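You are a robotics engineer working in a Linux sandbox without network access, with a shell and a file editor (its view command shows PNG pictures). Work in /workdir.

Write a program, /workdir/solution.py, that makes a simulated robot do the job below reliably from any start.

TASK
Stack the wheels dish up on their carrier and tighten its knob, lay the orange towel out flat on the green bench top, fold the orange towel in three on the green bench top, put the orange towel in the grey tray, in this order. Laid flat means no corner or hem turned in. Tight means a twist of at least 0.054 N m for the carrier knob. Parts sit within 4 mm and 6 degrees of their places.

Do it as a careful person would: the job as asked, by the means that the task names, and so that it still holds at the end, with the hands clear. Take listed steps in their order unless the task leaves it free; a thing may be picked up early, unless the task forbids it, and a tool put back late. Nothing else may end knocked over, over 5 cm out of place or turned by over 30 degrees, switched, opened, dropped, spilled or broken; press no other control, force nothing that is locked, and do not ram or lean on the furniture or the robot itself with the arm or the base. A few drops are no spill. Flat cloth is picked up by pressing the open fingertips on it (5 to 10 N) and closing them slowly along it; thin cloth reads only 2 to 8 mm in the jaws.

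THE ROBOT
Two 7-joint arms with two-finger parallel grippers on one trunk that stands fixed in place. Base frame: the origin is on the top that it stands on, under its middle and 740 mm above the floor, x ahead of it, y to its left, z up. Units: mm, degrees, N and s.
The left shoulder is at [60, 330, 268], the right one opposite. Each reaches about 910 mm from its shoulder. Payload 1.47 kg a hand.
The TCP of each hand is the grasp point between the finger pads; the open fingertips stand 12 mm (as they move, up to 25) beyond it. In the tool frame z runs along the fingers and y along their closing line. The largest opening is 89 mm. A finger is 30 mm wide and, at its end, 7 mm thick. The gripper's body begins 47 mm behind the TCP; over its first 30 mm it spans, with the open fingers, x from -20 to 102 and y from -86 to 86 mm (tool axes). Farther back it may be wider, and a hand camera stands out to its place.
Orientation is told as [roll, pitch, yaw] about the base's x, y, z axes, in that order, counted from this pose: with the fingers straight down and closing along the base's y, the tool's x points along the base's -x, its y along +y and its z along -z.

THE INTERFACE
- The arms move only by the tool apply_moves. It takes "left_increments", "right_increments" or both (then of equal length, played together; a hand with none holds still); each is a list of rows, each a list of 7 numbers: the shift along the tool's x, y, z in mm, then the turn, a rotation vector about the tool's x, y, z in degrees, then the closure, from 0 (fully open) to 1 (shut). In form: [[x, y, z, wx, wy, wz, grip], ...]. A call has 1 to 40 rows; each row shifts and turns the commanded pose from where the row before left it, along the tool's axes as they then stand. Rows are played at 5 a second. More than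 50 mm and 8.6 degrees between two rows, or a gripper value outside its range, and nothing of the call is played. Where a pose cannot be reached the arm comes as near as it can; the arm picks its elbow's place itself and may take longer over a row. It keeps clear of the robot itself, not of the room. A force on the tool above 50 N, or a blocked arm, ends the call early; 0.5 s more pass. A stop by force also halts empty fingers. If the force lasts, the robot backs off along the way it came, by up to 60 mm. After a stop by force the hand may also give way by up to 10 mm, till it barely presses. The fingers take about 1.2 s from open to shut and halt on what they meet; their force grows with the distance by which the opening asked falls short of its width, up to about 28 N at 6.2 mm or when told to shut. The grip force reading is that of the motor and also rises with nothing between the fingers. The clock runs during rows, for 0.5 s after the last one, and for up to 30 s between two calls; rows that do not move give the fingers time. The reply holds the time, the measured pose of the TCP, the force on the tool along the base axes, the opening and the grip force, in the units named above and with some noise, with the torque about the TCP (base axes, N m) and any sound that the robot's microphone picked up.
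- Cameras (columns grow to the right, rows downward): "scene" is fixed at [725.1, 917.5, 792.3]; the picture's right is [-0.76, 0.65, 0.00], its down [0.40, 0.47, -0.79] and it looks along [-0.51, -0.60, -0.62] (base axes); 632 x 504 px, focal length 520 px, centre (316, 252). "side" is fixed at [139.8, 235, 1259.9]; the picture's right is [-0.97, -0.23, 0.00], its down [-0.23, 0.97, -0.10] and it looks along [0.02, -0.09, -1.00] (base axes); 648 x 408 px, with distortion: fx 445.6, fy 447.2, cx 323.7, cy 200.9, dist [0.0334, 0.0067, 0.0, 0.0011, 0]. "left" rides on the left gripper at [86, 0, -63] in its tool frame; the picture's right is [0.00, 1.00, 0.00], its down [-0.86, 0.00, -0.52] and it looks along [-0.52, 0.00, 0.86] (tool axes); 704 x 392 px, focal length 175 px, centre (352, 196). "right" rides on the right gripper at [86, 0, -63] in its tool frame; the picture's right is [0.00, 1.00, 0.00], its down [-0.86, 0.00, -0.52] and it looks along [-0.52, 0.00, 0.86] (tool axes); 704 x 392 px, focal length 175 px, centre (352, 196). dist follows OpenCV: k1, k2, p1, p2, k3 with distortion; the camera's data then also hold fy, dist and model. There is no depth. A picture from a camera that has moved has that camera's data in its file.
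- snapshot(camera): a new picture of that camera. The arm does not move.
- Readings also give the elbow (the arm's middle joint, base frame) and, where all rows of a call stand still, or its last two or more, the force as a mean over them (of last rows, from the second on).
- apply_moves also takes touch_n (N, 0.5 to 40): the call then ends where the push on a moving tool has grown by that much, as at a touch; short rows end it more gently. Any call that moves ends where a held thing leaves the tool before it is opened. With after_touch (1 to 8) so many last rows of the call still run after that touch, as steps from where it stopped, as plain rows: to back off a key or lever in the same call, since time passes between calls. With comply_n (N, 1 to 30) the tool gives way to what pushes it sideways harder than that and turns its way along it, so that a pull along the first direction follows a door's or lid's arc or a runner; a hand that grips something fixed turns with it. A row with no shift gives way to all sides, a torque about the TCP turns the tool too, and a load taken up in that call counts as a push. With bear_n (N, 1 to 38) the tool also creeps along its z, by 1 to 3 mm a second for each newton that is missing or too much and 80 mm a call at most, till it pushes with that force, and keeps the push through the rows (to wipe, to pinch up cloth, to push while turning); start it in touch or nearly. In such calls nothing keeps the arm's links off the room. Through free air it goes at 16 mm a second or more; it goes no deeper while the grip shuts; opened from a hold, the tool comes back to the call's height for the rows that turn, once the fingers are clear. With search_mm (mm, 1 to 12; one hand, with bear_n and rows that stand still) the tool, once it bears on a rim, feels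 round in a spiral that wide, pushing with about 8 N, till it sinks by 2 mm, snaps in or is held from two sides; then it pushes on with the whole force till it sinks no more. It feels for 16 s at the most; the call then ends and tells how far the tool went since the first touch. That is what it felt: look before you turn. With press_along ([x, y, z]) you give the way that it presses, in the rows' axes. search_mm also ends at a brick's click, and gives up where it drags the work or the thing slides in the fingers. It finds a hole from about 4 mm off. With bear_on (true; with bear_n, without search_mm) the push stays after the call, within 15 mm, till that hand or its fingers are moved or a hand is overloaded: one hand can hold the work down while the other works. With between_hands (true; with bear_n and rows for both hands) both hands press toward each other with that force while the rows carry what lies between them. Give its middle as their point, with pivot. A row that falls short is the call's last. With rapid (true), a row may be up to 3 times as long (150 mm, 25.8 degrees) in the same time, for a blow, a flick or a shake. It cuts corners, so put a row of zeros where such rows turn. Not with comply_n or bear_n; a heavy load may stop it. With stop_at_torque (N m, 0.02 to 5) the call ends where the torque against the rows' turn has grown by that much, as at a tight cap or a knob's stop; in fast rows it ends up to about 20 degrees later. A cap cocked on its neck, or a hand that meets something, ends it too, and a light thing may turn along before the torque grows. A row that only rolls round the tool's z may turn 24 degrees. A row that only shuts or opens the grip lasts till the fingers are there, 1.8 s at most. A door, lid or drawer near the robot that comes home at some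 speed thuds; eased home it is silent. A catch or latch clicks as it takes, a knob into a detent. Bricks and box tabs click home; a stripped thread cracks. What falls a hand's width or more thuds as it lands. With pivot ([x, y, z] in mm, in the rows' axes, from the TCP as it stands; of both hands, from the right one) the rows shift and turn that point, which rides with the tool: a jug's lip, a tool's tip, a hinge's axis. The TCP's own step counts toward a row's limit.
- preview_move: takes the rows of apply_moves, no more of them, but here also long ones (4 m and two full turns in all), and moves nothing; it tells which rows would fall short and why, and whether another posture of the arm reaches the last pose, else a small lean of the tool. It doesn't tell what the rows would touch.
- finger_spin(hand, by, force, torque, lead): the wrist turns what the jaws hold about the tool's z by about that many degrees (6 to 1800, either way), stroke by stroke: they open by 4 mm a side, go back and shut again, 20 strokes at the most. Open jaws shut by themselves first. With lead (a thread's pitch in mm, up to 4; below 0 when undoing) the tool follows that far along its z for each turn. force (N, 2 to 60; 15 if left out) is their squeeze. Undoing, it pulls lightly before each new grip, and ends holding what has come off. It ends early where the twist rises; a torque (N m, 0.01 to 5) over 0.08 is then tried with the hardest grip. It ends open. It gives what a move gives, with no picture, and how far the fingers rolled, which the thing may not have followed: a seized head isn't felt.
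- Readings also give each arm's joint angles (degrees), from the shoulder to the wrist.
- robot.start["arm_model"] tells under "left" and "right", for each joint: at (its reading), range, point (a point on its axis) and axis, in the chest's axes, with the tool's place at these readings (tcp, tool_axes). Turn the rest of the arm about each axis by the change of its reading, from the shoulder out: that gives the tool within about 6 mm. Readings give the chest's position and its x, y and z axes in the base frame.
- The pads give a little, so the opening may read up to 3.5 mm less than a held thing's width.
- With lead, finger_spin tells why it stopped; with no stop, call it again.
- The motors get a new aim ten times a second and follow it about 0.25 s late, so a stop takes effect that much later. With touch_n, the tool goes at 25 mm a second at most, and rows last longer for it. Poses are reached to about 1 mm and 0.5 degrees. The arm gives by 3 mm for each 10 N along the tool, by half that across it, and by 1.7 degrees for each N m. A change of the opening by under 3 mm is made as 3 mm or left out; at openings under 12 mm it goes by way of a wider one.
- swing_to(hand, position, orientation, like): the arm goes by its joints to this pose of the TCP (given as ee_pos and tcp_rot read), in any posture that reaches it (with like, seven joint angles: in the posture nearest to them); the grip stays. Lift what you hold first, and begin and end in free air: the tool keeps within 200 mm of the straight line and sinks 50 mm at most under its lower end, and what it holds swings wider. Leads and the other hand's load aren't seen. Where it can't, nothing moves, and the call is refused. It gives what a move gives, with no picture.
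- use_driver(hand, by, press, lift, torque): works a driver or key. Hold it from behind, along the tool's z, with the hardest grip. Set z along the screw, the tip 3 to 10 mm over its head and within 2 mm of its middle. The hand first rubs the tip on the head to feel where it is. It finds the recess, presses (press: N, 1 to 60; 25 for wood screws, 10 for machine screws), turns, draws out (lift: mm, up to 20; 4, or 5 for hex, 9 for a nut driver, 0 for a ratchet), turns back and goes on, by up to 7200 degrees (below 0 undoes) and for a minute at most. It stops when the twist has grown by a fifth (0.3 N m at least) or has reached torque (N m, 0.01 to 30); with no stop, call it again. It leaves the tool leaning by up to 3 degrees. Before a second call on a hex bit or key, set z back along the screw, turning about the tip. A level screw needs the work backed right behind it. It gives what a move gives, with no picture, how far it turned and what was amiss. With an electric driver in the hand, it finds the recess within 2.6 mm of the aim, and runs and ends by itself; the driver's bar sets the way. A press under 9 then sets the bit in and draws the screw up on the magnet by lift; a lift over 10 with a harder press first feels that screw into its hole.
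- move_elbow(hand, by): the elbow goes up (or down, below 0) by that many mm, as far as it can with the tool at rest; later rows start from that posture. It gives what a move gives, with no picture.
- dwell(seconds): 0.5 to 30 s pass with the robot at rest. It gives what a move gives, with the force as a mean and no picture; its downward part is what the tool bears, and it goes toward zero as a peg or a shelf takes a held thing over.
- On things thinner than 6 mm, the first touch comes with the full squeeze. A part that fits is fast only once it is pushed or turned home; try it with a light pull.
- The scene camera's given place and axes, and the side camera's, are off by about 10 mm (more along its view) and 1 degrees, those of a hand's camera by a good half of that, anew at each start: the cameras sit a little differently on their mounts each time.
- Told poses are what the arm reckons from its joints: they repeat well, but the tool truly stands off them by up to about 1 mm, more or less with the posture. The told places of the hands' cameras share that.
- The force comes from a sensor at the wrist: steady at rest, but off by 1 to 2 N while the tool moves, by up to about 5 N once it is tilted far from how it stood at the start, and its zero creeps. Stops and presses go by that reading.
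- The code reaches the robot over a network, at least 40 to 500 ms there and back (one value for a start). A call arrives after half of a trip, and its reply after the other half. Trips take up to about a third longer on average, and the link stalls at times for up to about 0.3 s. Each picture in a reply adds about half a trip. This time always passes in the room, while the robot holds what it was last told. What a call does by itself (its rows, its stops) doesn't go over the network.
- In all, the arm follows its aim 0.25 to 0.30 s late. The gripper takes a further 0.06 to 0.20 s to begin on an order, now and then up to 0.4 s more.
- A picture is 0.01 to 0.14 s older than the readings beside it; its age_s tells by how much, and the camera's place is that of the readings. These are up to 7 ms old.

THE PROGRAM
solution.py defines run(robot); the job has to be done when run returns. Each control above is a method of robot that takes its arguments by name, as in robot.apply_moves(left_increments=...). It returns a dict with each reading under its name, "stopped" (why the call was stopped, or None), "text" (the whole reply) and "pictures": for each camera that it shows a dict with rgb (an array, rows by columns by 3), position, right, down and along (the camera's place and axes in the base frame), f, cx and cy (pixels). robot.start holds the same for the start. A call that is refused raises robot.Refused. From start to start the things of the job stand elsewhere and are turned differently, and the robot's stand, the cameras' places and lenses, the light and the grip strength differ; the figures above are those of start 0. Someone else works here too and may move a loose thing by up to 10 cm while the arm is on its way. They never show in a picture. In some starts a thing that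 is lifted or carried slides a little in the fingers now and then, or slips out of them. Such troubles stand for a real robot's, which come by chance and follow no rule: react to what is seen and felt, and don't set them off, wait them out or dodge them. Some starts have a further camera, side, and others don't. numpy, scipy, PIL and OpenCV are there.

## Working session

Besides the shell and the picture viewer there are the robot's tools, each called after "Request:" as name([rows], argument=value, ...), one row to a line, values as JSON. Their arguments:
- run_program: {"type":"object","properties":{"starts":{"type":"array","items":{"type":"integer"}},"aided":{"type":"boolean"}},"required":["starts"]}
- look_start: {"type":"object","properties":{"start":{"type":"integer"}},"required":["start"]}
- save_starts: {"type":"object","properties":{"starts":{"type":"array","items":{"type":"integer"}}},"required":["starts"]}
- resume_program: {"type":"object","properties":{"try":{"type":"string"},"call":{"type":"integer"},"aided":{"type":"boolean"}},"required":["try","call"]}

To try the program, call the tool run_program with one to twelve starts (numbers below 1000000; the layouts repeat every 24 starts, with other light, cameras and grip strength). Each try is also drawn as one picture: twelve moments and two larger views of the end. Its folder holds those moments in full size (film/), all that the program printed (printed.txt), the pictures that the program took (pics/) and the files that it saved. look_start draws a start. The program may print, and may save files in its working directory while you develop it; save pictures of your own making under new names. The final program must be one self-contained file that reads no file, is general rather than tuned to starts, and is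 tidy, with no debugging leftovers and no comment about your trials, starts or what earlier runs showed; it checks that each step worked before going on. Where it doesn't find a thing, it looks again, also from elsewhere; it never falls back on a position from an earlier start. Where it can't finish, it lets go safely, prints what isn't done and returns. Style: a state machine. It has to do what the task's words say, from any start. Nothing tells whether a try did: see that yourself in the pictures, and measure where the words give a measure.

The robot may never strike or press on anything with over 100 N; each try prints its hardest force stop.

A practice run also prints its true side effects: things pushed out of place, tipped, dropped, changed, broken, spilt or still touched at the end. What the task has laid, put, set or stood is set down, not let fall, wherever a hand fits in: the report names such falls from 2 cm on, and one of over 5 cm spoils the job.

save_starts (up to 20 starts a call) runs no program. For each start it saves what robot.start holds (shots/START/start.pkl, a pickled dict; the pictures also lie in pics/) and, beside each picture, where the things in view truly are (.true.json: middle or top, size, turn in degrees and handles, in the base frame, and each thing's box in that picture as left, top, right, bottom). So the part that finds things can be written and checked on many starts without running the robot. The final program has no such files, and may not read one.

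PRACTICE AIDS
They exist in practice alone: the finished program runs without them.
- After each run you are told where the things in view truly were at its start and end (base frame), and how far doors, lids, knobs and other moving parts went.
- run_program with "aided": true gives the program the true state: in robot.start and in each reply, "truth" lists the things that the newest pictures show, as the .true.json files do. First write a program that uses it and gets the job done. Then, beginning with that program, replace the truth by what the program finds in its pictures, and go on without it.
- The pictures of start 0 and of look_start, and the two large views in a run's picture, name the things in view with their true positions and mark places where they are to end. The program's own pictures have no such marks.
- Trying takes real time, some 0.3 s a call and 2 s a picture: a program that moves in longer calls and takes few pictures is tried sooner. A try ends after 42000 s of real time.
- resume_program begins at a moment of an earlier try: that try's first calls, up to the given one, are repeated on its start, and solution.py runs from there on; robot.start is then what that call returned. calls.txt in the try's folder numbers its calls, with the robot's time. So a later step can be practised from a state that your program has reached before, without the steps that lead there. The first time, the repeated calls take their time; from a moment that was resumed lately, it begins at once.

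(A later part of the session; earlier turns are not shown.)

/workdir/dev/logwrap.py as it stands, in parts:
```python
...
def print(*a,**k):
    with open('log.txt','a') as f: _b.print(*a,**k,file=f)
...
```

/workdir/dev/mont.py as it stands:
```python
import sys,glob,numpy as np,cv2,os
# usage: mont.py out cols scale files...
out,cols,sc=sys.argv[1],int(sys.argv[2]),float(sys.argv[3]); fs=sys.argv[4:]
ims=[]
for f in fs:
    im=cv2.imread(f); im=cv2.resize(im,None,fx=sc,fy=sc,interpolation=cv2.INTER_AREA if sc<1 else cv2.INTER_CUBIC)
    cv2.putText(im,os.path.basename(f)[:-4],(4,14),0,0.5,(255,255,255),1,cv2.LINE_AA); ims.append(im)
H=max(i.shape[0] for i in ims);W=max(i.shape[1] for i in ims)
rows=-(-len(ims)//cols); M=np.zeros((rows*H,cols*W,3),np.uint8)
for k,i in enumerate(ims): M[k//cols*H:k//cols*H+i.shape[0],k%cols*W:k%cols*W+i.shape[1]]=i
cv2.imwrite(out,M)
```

View /workdir/tmp/a.png

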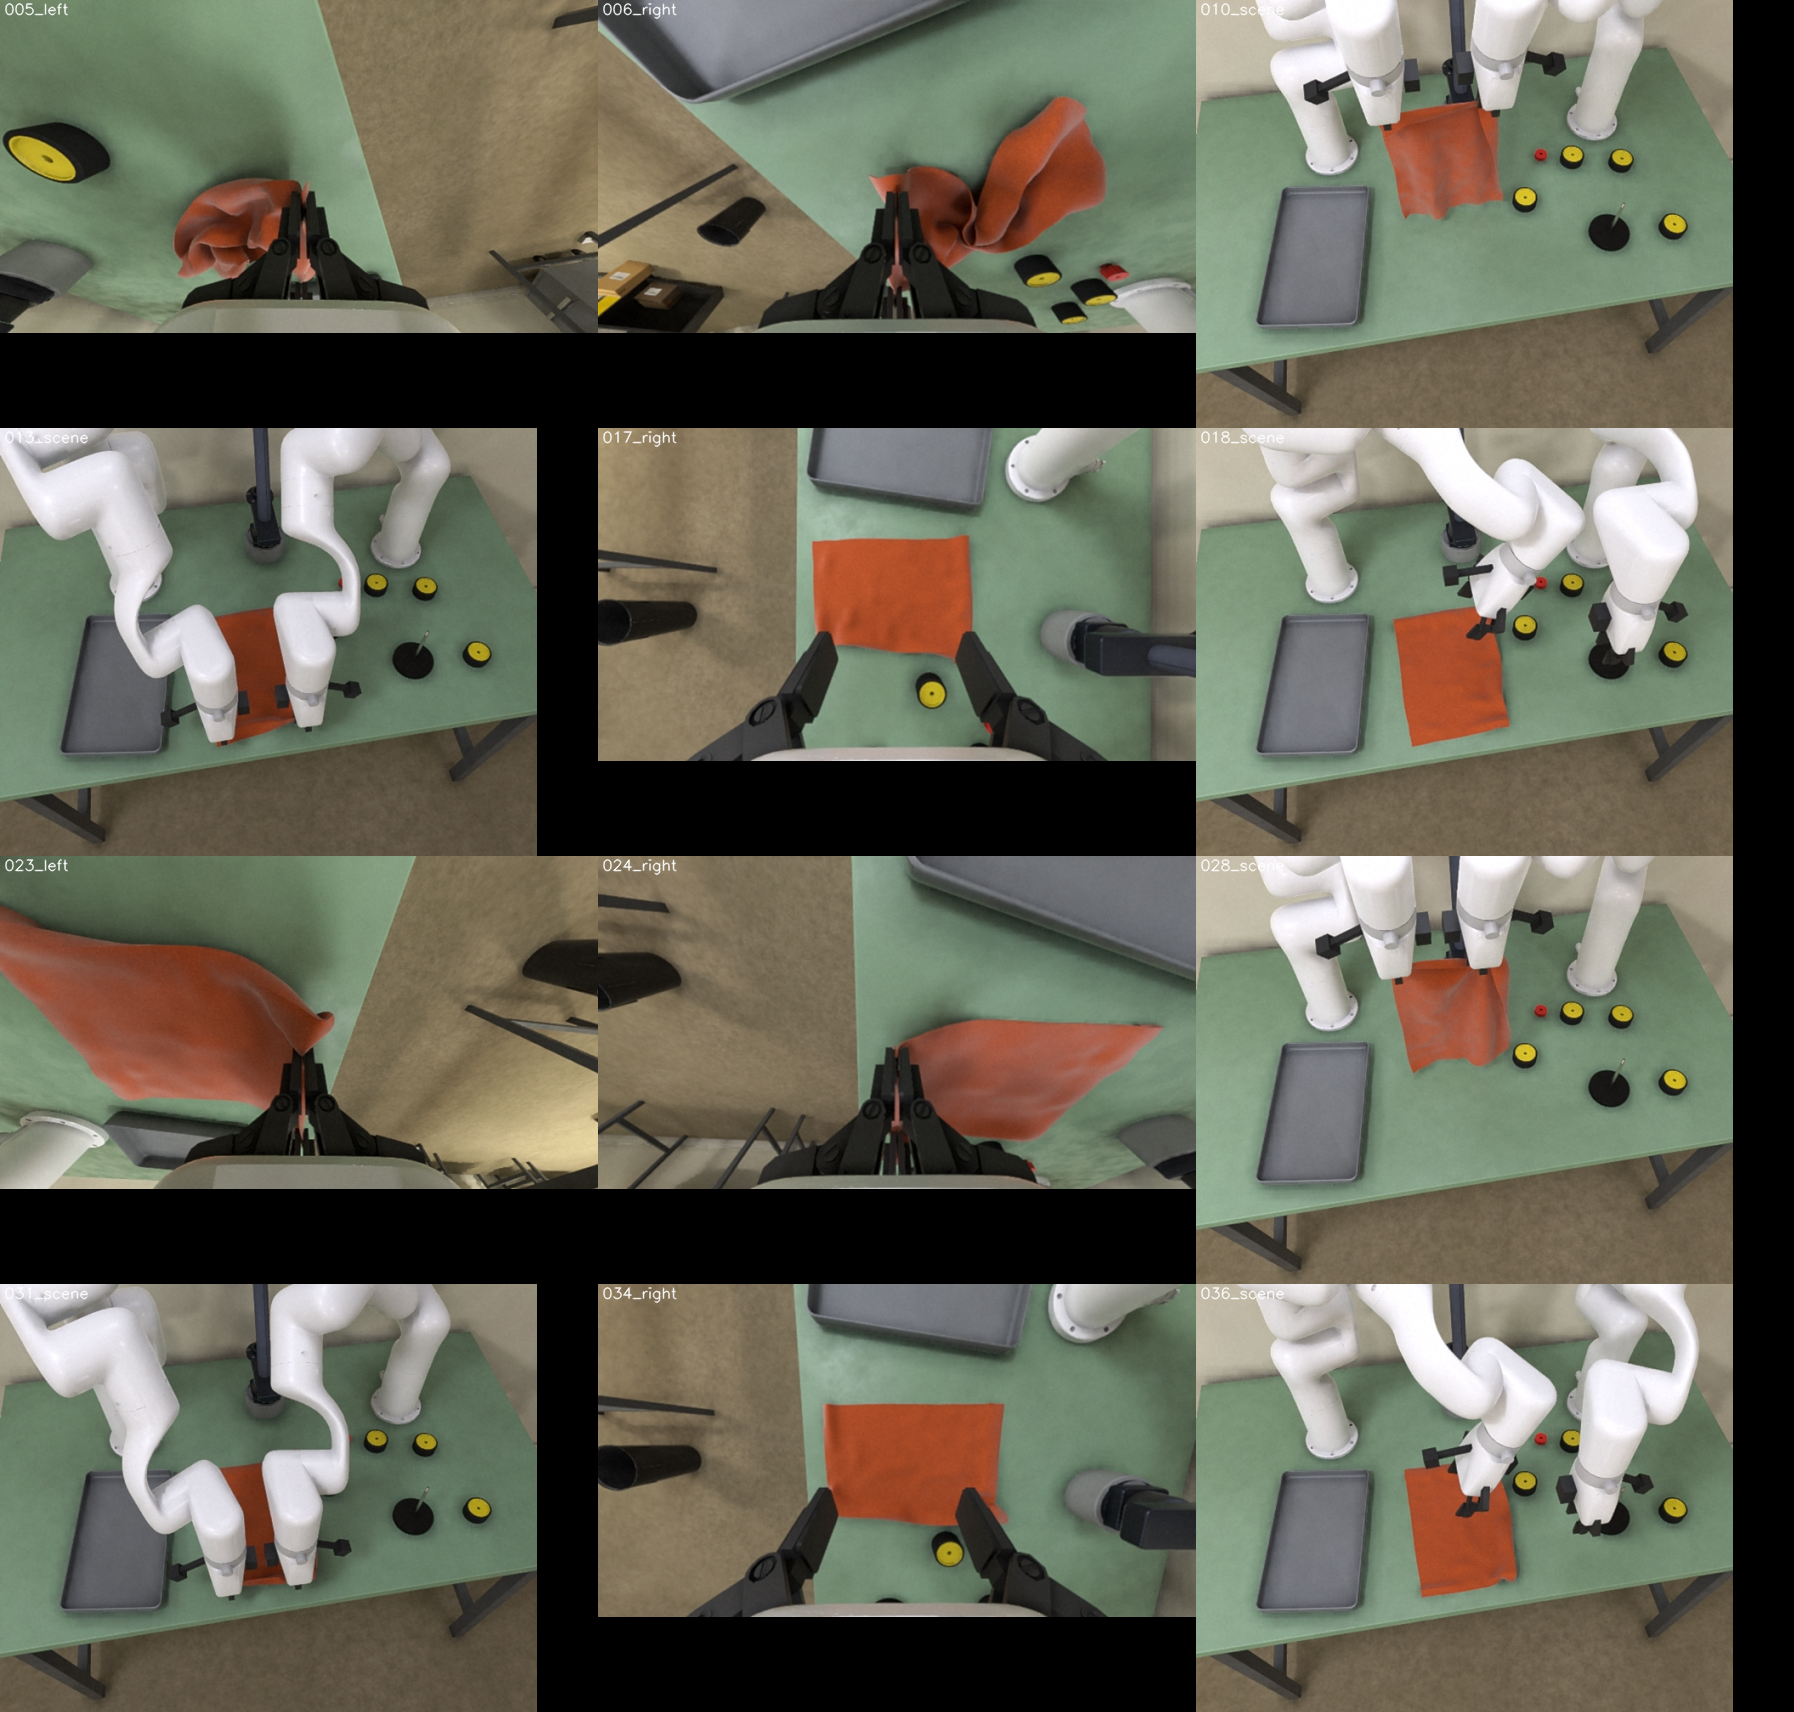

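```bash
cd /workdir; for s in 11 19; do echo == $s; cat runs/004_start$s/log.txt | grep '^\[[0-9]' | sed 's/; the commanded.*//; s/T=\[[^]]*\]//; s/\.0\b//g' | cut -c1-170 | sed -n "$([ $s = 11 ] && echo 19,21p || echo 10,15p)"; done; ls runs/004_start19/pics/*.png | xargs -n1 basename | head -14 | tr '\n' ' '; python3 dev/mont.py tmp/a.png 3 0.9 $(ls runs/004_start19/pics/*right.png | sed -n '2,3p;5,6p') $(ls runs/004_start11/pics/*right.png | sed -n '8p') $(ls runs/004_start13/pics/*right.png | sed -n '4p;14,15p;21p') ; python3 -c "
import cv2,glob
f=sorted(glob.glob('runs/004_start13/pics/*scene.png'))[1]; im=cv2.imread(f)[60:330,330:632]; cv2.imwrite('tmp/b.png',cv2.resize(im,None,fx=2.5,fy=2.5,interpolation=cv2.INTER_CUBIC))"
```

```text
== 11
[40.7|234] open right p=[255.9, 115.1, 184.3] r=[-0.1, -21.9, 167.2] F=[-0.4, -0.1, 0.2]  w=88.7 g=0.1 stop=None
[41.9|239] over right p=[414.6, 133.8, 172.3] r=[0.3, -22.4, 153.5] F=[-0.5, 0.4, 0.6]  w=88.7 g=0 stop=None
[45.1|253] grip right p=[415.3, 133.4, 30.9] r=[-0.3, -21.8, 153.2] F=[-0.2, -0.1, 0.7]  w=55.2 g=27.7 stop=None
== 19
[38|222] down right p=[279.1, 64.6, 124.2] r=[-0.4, -21.4, 161.8] F=[2.2, -0.2, -0.1]  w=33.6 g=16.5 stop=stopped in row 2 (right hand): the force on the tool changed by 
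[41|240] open right p=[277.6, 56.6, 184.7] r=[-0.6, -21.3, 161.9] F=[-0.2, -0.2, -0.1]  w=88.8 g=0 stop=None
[43.2|249] over right p=[317.9, 305.3, 172.6] r=[-0.1, -21.9, 168.6] F=[-0.3, -0.3, -0.4]  w=88.8 g=0 stop=None
[47.5|266] grip right p=[319.7, 320.8, 30.7] r=[0.2, -22, 168.5] F=[-0.1, -0.4, -0.1]  w=56 g=26.9 stop=None
[49.3|280] lift right p=[320.2, 320.8, 78.2] r=[-0.1, -22, 168.5] F=[-0.2, -0.1, -0.3]  w=56 g=26.9 stop=None
[51.7|293] carry right p=[279.5, 55.6, 173.5] r=[-0.2, -22.1, 161.8] F=[-0.2, -0.1, -0.6]  w=56 g=27.1 stop=None
000_left.png 000_right.png 000_scene.png 000_side.png 005_right.png 010_right.png 017_right.png 018_scene.png 023_right.png 028_right.png 034_right.png 035_scene.png 040_right.png 045_right.png xargs: basename: terminated by signal 13
```

View /workdir/tmp/a.png

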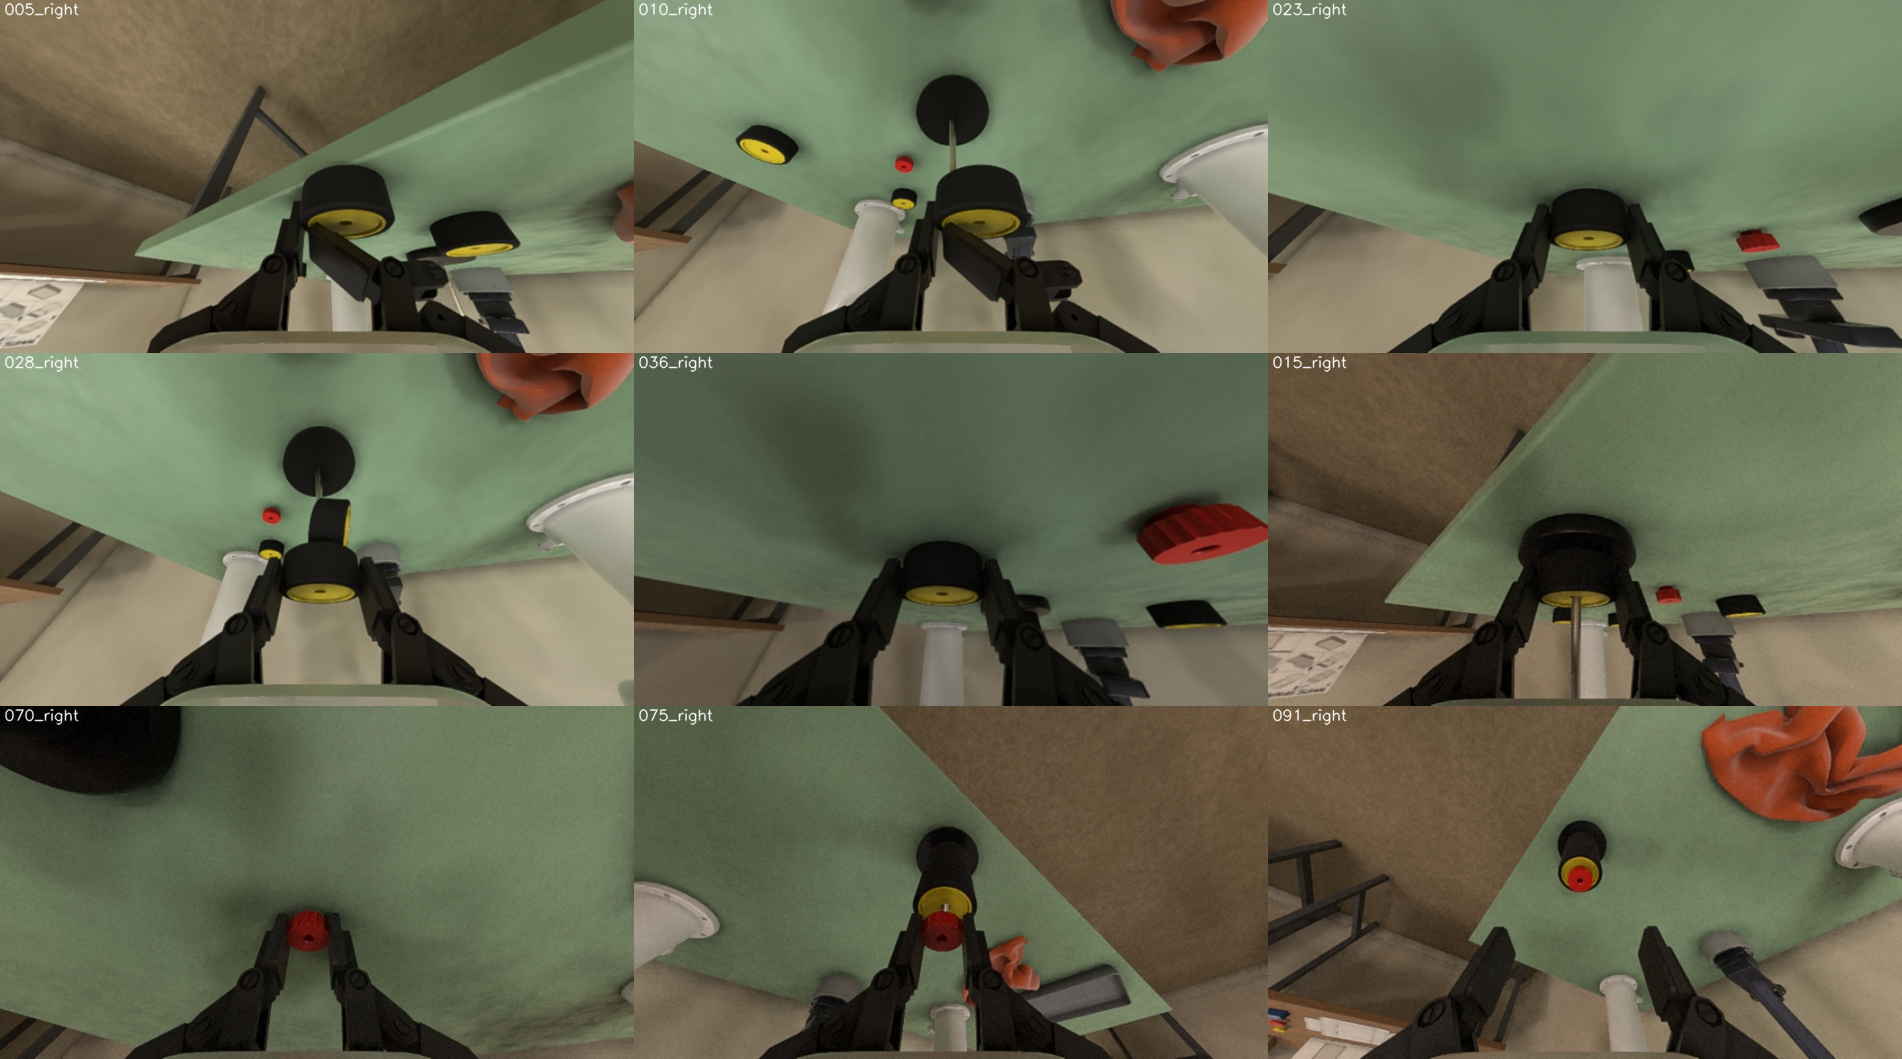

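View /workdir/tmp/b.png

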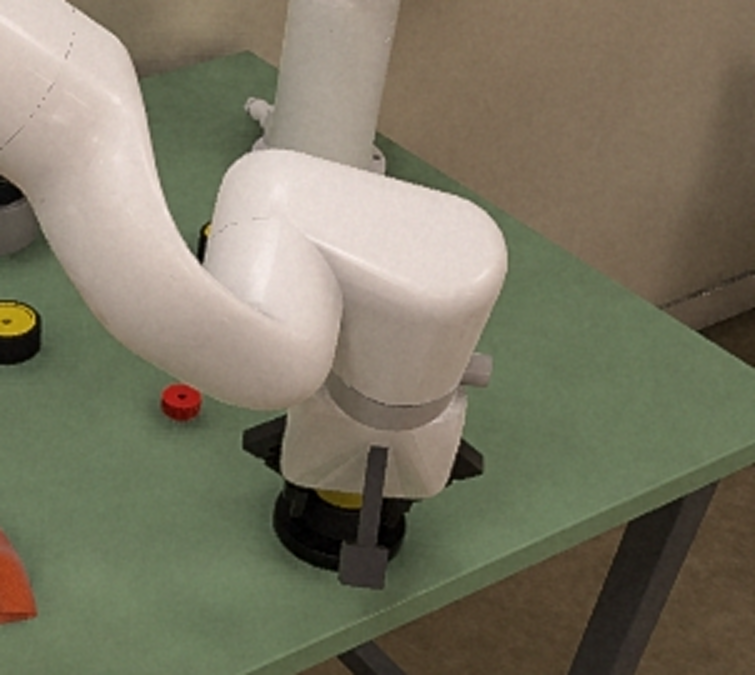

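```bash
cd /workdir; grep '^\[[0-9]' runs/004_start19/log.txt | head -2 | cut -c1-200; python3 - <<'EOF'
import json,numpy as np,math
def az(h,p): return math.degrees(math.atan2(p[1]-(330 if h=='left' else -330),p[0]-60))
for run,hs in(('004_start32',['left','right']),('004_start13',['right'])):
  for h in hs:
    prev=None
    for l in open(f'runs/{run}/calls.json'):
        c=json.loads(l); r=c['r']
        if h+'_ee_pos' not in r: continue
        p=np.array(r[h+'_ee_pos']); q=np.array(r[h+'_joint angles'])
        if prev is not None and abs(q-prev).max()<18: continue
        prev=q
        print(h,p.round().astype(int),np.round(r[h+'_tcp_rot']).astype(int),'az %d psi %d'%(az(h,p),(r[h+'_tcp_rot'][2]-az(h,p))%360),q.round().astype(int),np.round(r[h+'_elbow']).astype(int))
for l in list(open('runs/004_start19/calls.json'))[2:5]:
    c=json.loads(l); print([x for x in c['r']['text'].split('\n') if not x.startswith(('left','right_','chest'))],[k for k in c['r'] if k.startswith('right')][-3:])
EOF
```

```text
[3.6|16] park left p=[199.9, 699.3, 300.3] r=[-0.1, -0.1, -180.0] F=[0.1, -0.1, 0.0] T=[0.01, 0.03, 0.01] w=88.8 g=0.1 stop=None
[6.7|30] over right p=[518.1, 112.4, 172.1] r=[0.2, -22.3, 144.6] F=[-0.2, -0.1, -0.9] T=[0.07, -0.07, -0.04] w=88.8 g=0.1 stop=None
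left [403 226 274] [0 0 0] az -16 psi 16 [  86  -44  -52  130  -34   83 -132] [ 90 514 500]
left [485   1 100] [   0    0 -116] az -37 psi 282 [ 84  33 -52 110  32  54  81] [121 150 497]
left [287 -11 372] [-19   0 -90] az -56 psi 326 [111  -6 -60  96  10  99 142] [103 316 562]
left [478  -3  28] [  0   0 -90] az -38 psi 308 [ 86  44 -53 110  47  50  98] [118 106 455]
left [450 199 200] [  0   0 -90] az -18 psi 288 [ 128   24 -114  131   24   62   89] [ 37 222 545]
left [478 -15 101] [  0   0 -83] az -39 psi 316 [ 89  37 -58 108  38  57 111] [107 131 484]
left [289 -26 373] [-20   0 -90] az -57 psi 327 [116   2 -69  92  16 101 138] [ 92 283 560]
left [479 -22  30] [  0   0 -90] az -40 psi 309 [ 88  48 -55 106  49  53  99] [113  94 442]
left [458 145 177] [  0   0 -90] az -24 psi 295 [ 73  -4 -48 129  -4  54 118] [102 327 563]
right [385 -73 322] [0 0 0] az 38 psi 321 [  41  -13   -2  115    0   78 -141] [  51 -340  565]
right [ 389 -194  100] [ 0  0 64] az 22 psi 41 [ -1 -10  24 150   6  39 133] [  58 -309  565]
right [ 404 -165   26] [ 0  0 65] az 25 psi 39 [  0   8  24 148  -8  24 147] [ 150 -308  551]
right [ 290 -158  373] [20  0 90] az 36 psi 52 [  6 -23  17 113  14 108 113] [  -9 -322  557]
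right [ 479 -164   28] [ 0  0 90] az 21 psi 68 [  5  18  16 132 -10  31 118] [ 196 -303  531]
right [340 -36 201] [ 0 31 90] az 46 psi 43 [ 26  12  32 109 -21  89 155] [ 139 -260  546]
right [ 498 -199  100] [ 0  0 96] az 16 psi 79 [  2   9  15 130  -4  42 103] [ 155 -314  550]
right [ 286 -145  372] [20  0 90] az 39 psi 51 [  8 -22  17 113  15 107 115] [  -7 -324  558]
right [ 479 -150   28] [ 0  0 90] az 23 psi 66 [  8  19  15 131  -9  31 120] [ 198 -297  530]
right [370 -60 180] [ 0 24 90] az 41 psi 49 [ 23   7  27 117 -19  77 148] [ 124 -276  554]
right [ 458 -374  294] [0 0 0] az -6 psi 6 [-60 -23  46 121  17  76 159] [  52 -241  552]
right [449 204 173] [  0 -22 154] az 53 psi 100 [ 23  60  53  54 -22  84  86] [ 292 -187  389]
right [472  20 174] [  0 -22 141] az 40 psi 100 [-19  39  64  99 -14  67  86] [ 267 -350  481]
right [157 162 173] [  0 -22 180] az 78 psi 100 [  8  37  74 109 -15  64  87] [ 238 -253  494]
right [470  20 173] [  0 -22 141] az 40 psi 100 [-18  38  64 100 -13  66  85] [ 263 -348  485]
right [173 -72 171] [  0 -22 168] az 66 psi 101 [-74  42 129 153 -11  63  82] [ 145 -485  507]
right [173 -73  31] [  0 -22 168] az 66 psi 101 [-48  22  95 161  -4  32  66] [ 169 -371  542]
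right [174 -73 182] [  0 -22 168] az 66 psi 101 [-75  43 131 151 -11  65  83] [ 143 -488  507]
right [470  20 174] [  0 -22 141] az 40 psi 100 [-17  36  61 100 -10  66  83] [ 257 -341  491]
right [289 216 173] [  0 -22 168] az 67 psi 100 [ 19  47  59  84 -18  72  87] [ 265 -211  449]
right [470  20 174] [  0 -22 141] az 40 psi 100 [-16  34  59 100  -8  66  82] [ 253 -337  494]
right [307   0 169] [  0   0 153] az 53 psi 99 [-19 -20  69 134  23  56  62] [  -1 -257  550]
right [305   2  30] [  0   0 154] az 53 psi 100 [-66 -23 122 139  36  34  54] [  42 -183  526]
right [306   1 179] [  0   0 154] az 53 psi 100 [-16 -19  66 133  20  57  64] [   2 -263  552]
right [465  25 176] [   0    0 -139] az 41 psi 180 [-13  31  65 104 -31  65  21] [ 238 -324  507]
right [464  24 154] [   1    1 -139] az 41 psi 179 [ 14  19  31 108 -12  55   9] [ 188 -272  530]
right [464  23 150] [  0   1 129] az 41 psi 88 [ 34  17   8 108  -4  54  95] [ 168 -247  533]
['clock: 6.7', "right joints allow a turn about the tool's z of: [120.0, -240.0]"] ['right_joint angles', 'right_elbow', "right joints allow a turn about the tool's z of"]
['clock: 10.2', "right joints allow a turn about the tool's z of: [130.0, -260.0]"] ['right_joint angles', 'right_elbow', "right joints allow a turn about the tool's z of"]
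['taken'] []
```

```bash
cd /workdir; python3 - <<'EOF'
import json
for l in list(open('runs/004_start19/calls.json'))[:6]:
    c=json.loads(l); r=c['r']; print(c['n'],c['name'],r.get('clock'),r.get('right_ee_pos'),r.get('right_contact_force'),r['stopped'],[t['centre'] for t in r.get('truth',[]) if 'dish' in t['name'] and t['centre'][0]>450])
EOF
python3 - <<'EOF'
import pickle,cv2,json,glob,numpy as np
for s in range(20):
    d=pickle.load(open(f'/workdir/shots/{s}/start.pkl','rb')); print(s,[(d['pictures'][c]['f'],'dist' in d['pictures'][c]) for c in('left','right')],d['chest position'],d['arm_model']['left']['point'][0],end=' | ')
ims=[]
for s,n in((8,0),(56,0),(104,0),(8,1),(56,1),(104,1)):
    f=sorted(glob.glob(f'/workdir/runs/004_start{s}/pics/*right.png'))[2+2*n]; ims.append(cv2.resize(cv2.imread(f)[90:300,210:490],None,fx=2,fy=2,interpolation=cv2.INTER_CUBIC))
cv2.imwrite('/workdir/tmp/a.png',np.vstack([np.hstack(ims[:3]),np.hstack(ims[3:])]))
EOF
```

```text
0 start 0.0 [389.0, -251.0, 310.4] [0.0, 0.0, 0.0] None [[511.0, 117.0, 13.0]]
1 apply_moves 3.6 [389.1, -250.8, 310.3] [0.1, -0.1, 0.0] None [[511.0, 117.0, 13.0]]
2 apply_moves 6.7 [518.1, 112.4, 172.1] [-0.2, -0.1, -0.9] None [[511.0, 117.0, 13.0]]
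3 apply_moves 10.2 [519.2, 113.4, 34.9] [-0.6, -0.6, 5.7] None [[519.0, 95.0, 13.0]]
4 snapshot None None None None [[519.0, 95.0, 13.0]]
5 apply_moves 13.2 [519.6, 112.3, 180.7] [-0.4, -0.2, -0.5] None [[520.0, 94.0, 159.0]]
0 [(175.4, False), (175.4, False)] [-0.0, -0.0, 268.1] [60.0, 330.0, 0.0] | 1 [(175.4, False), (175.4, False)] [-0.0, -0.1, 268.0] [60.0, 330.0, 0.0] | 2 [(175.4, False), (175.4, False)] [-0.1, -0.0, 268.0] [60.0, 330.0, 0.0] | 3 [(175.4, False), (175.4, False)] [-0.0, -0.1, 267.9] [60.0, 330.0, 0.0] | 4 [(175.4, False), (175.4, False)] [-0.0, -0.1, 267.8] [60.0, 330.0, 0.0] | 5 [(175.4, False), (175.4, False)] [0.0, -0.1, 268.0] [60.0, 330.0, 0.0] | 6 [(175.4, False), (175.4, False)] [0.1, -0.0, 268.1] [60.0, 330.0, 0.0] | 7 [(175.4, False), (175.4, False)] [-0.0, -0.0, 268.0] [60.0, 330.0, 0.0] | 8 [(175.4, False), (175.4, False)] [0.1, 0.1, 267.9] [60.0, 330.0, 0.0] | 9 [(175.4, False), (175.4, False)] [-0.0, -0.0, 268.0] [60.0, 330.0, 0.0] | 10 [(175.4, False), (175.4, False)] [-0.2, -0.1, 268.0] [60.0, 330.0, 0.0] | 11 [(175.4, False), (175.4, False)] [0.1, 0.1, 268.0] [60.0, 330.0, 0.0] | 12 [(175.4, False), (175.4, False)] [-0.0, -0.1, 268.1] [60.0, 330.0, 0.0] | 13 [(175.4, False), (175.4, False)] [-0.0, -0.0, 268.0] [60.0, 330.0, 0.0] | 14 [(175.4, False), (175.4, False)] [-0.0, 0.1, 268.0] [60.0, 330.0, 0.0] | 15 [(175.4, False), (175.4, False)] [-0.1, 0.1, 268.0] [60.0, 330.0, 0.0] | 16 [(175.4, False), (175.4, False)] [-0.1, 0.0, 268.0] [60.0, 330.0, 0.0] | 17 [(175.4, False), (175.4, False)] [-0.1, -0.1, 268.0] [60.0, 330.0, 0.0] | 18 [(175.4, False), (175.4, False)] [-0.1, 0.2, 268.0] [60.0, 330.0, 0.0] | 19 [(175.4, False), (175.4, False)] [0.1, -0.1, 268.1] [60.0, 330.0, 0.0] | 
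```

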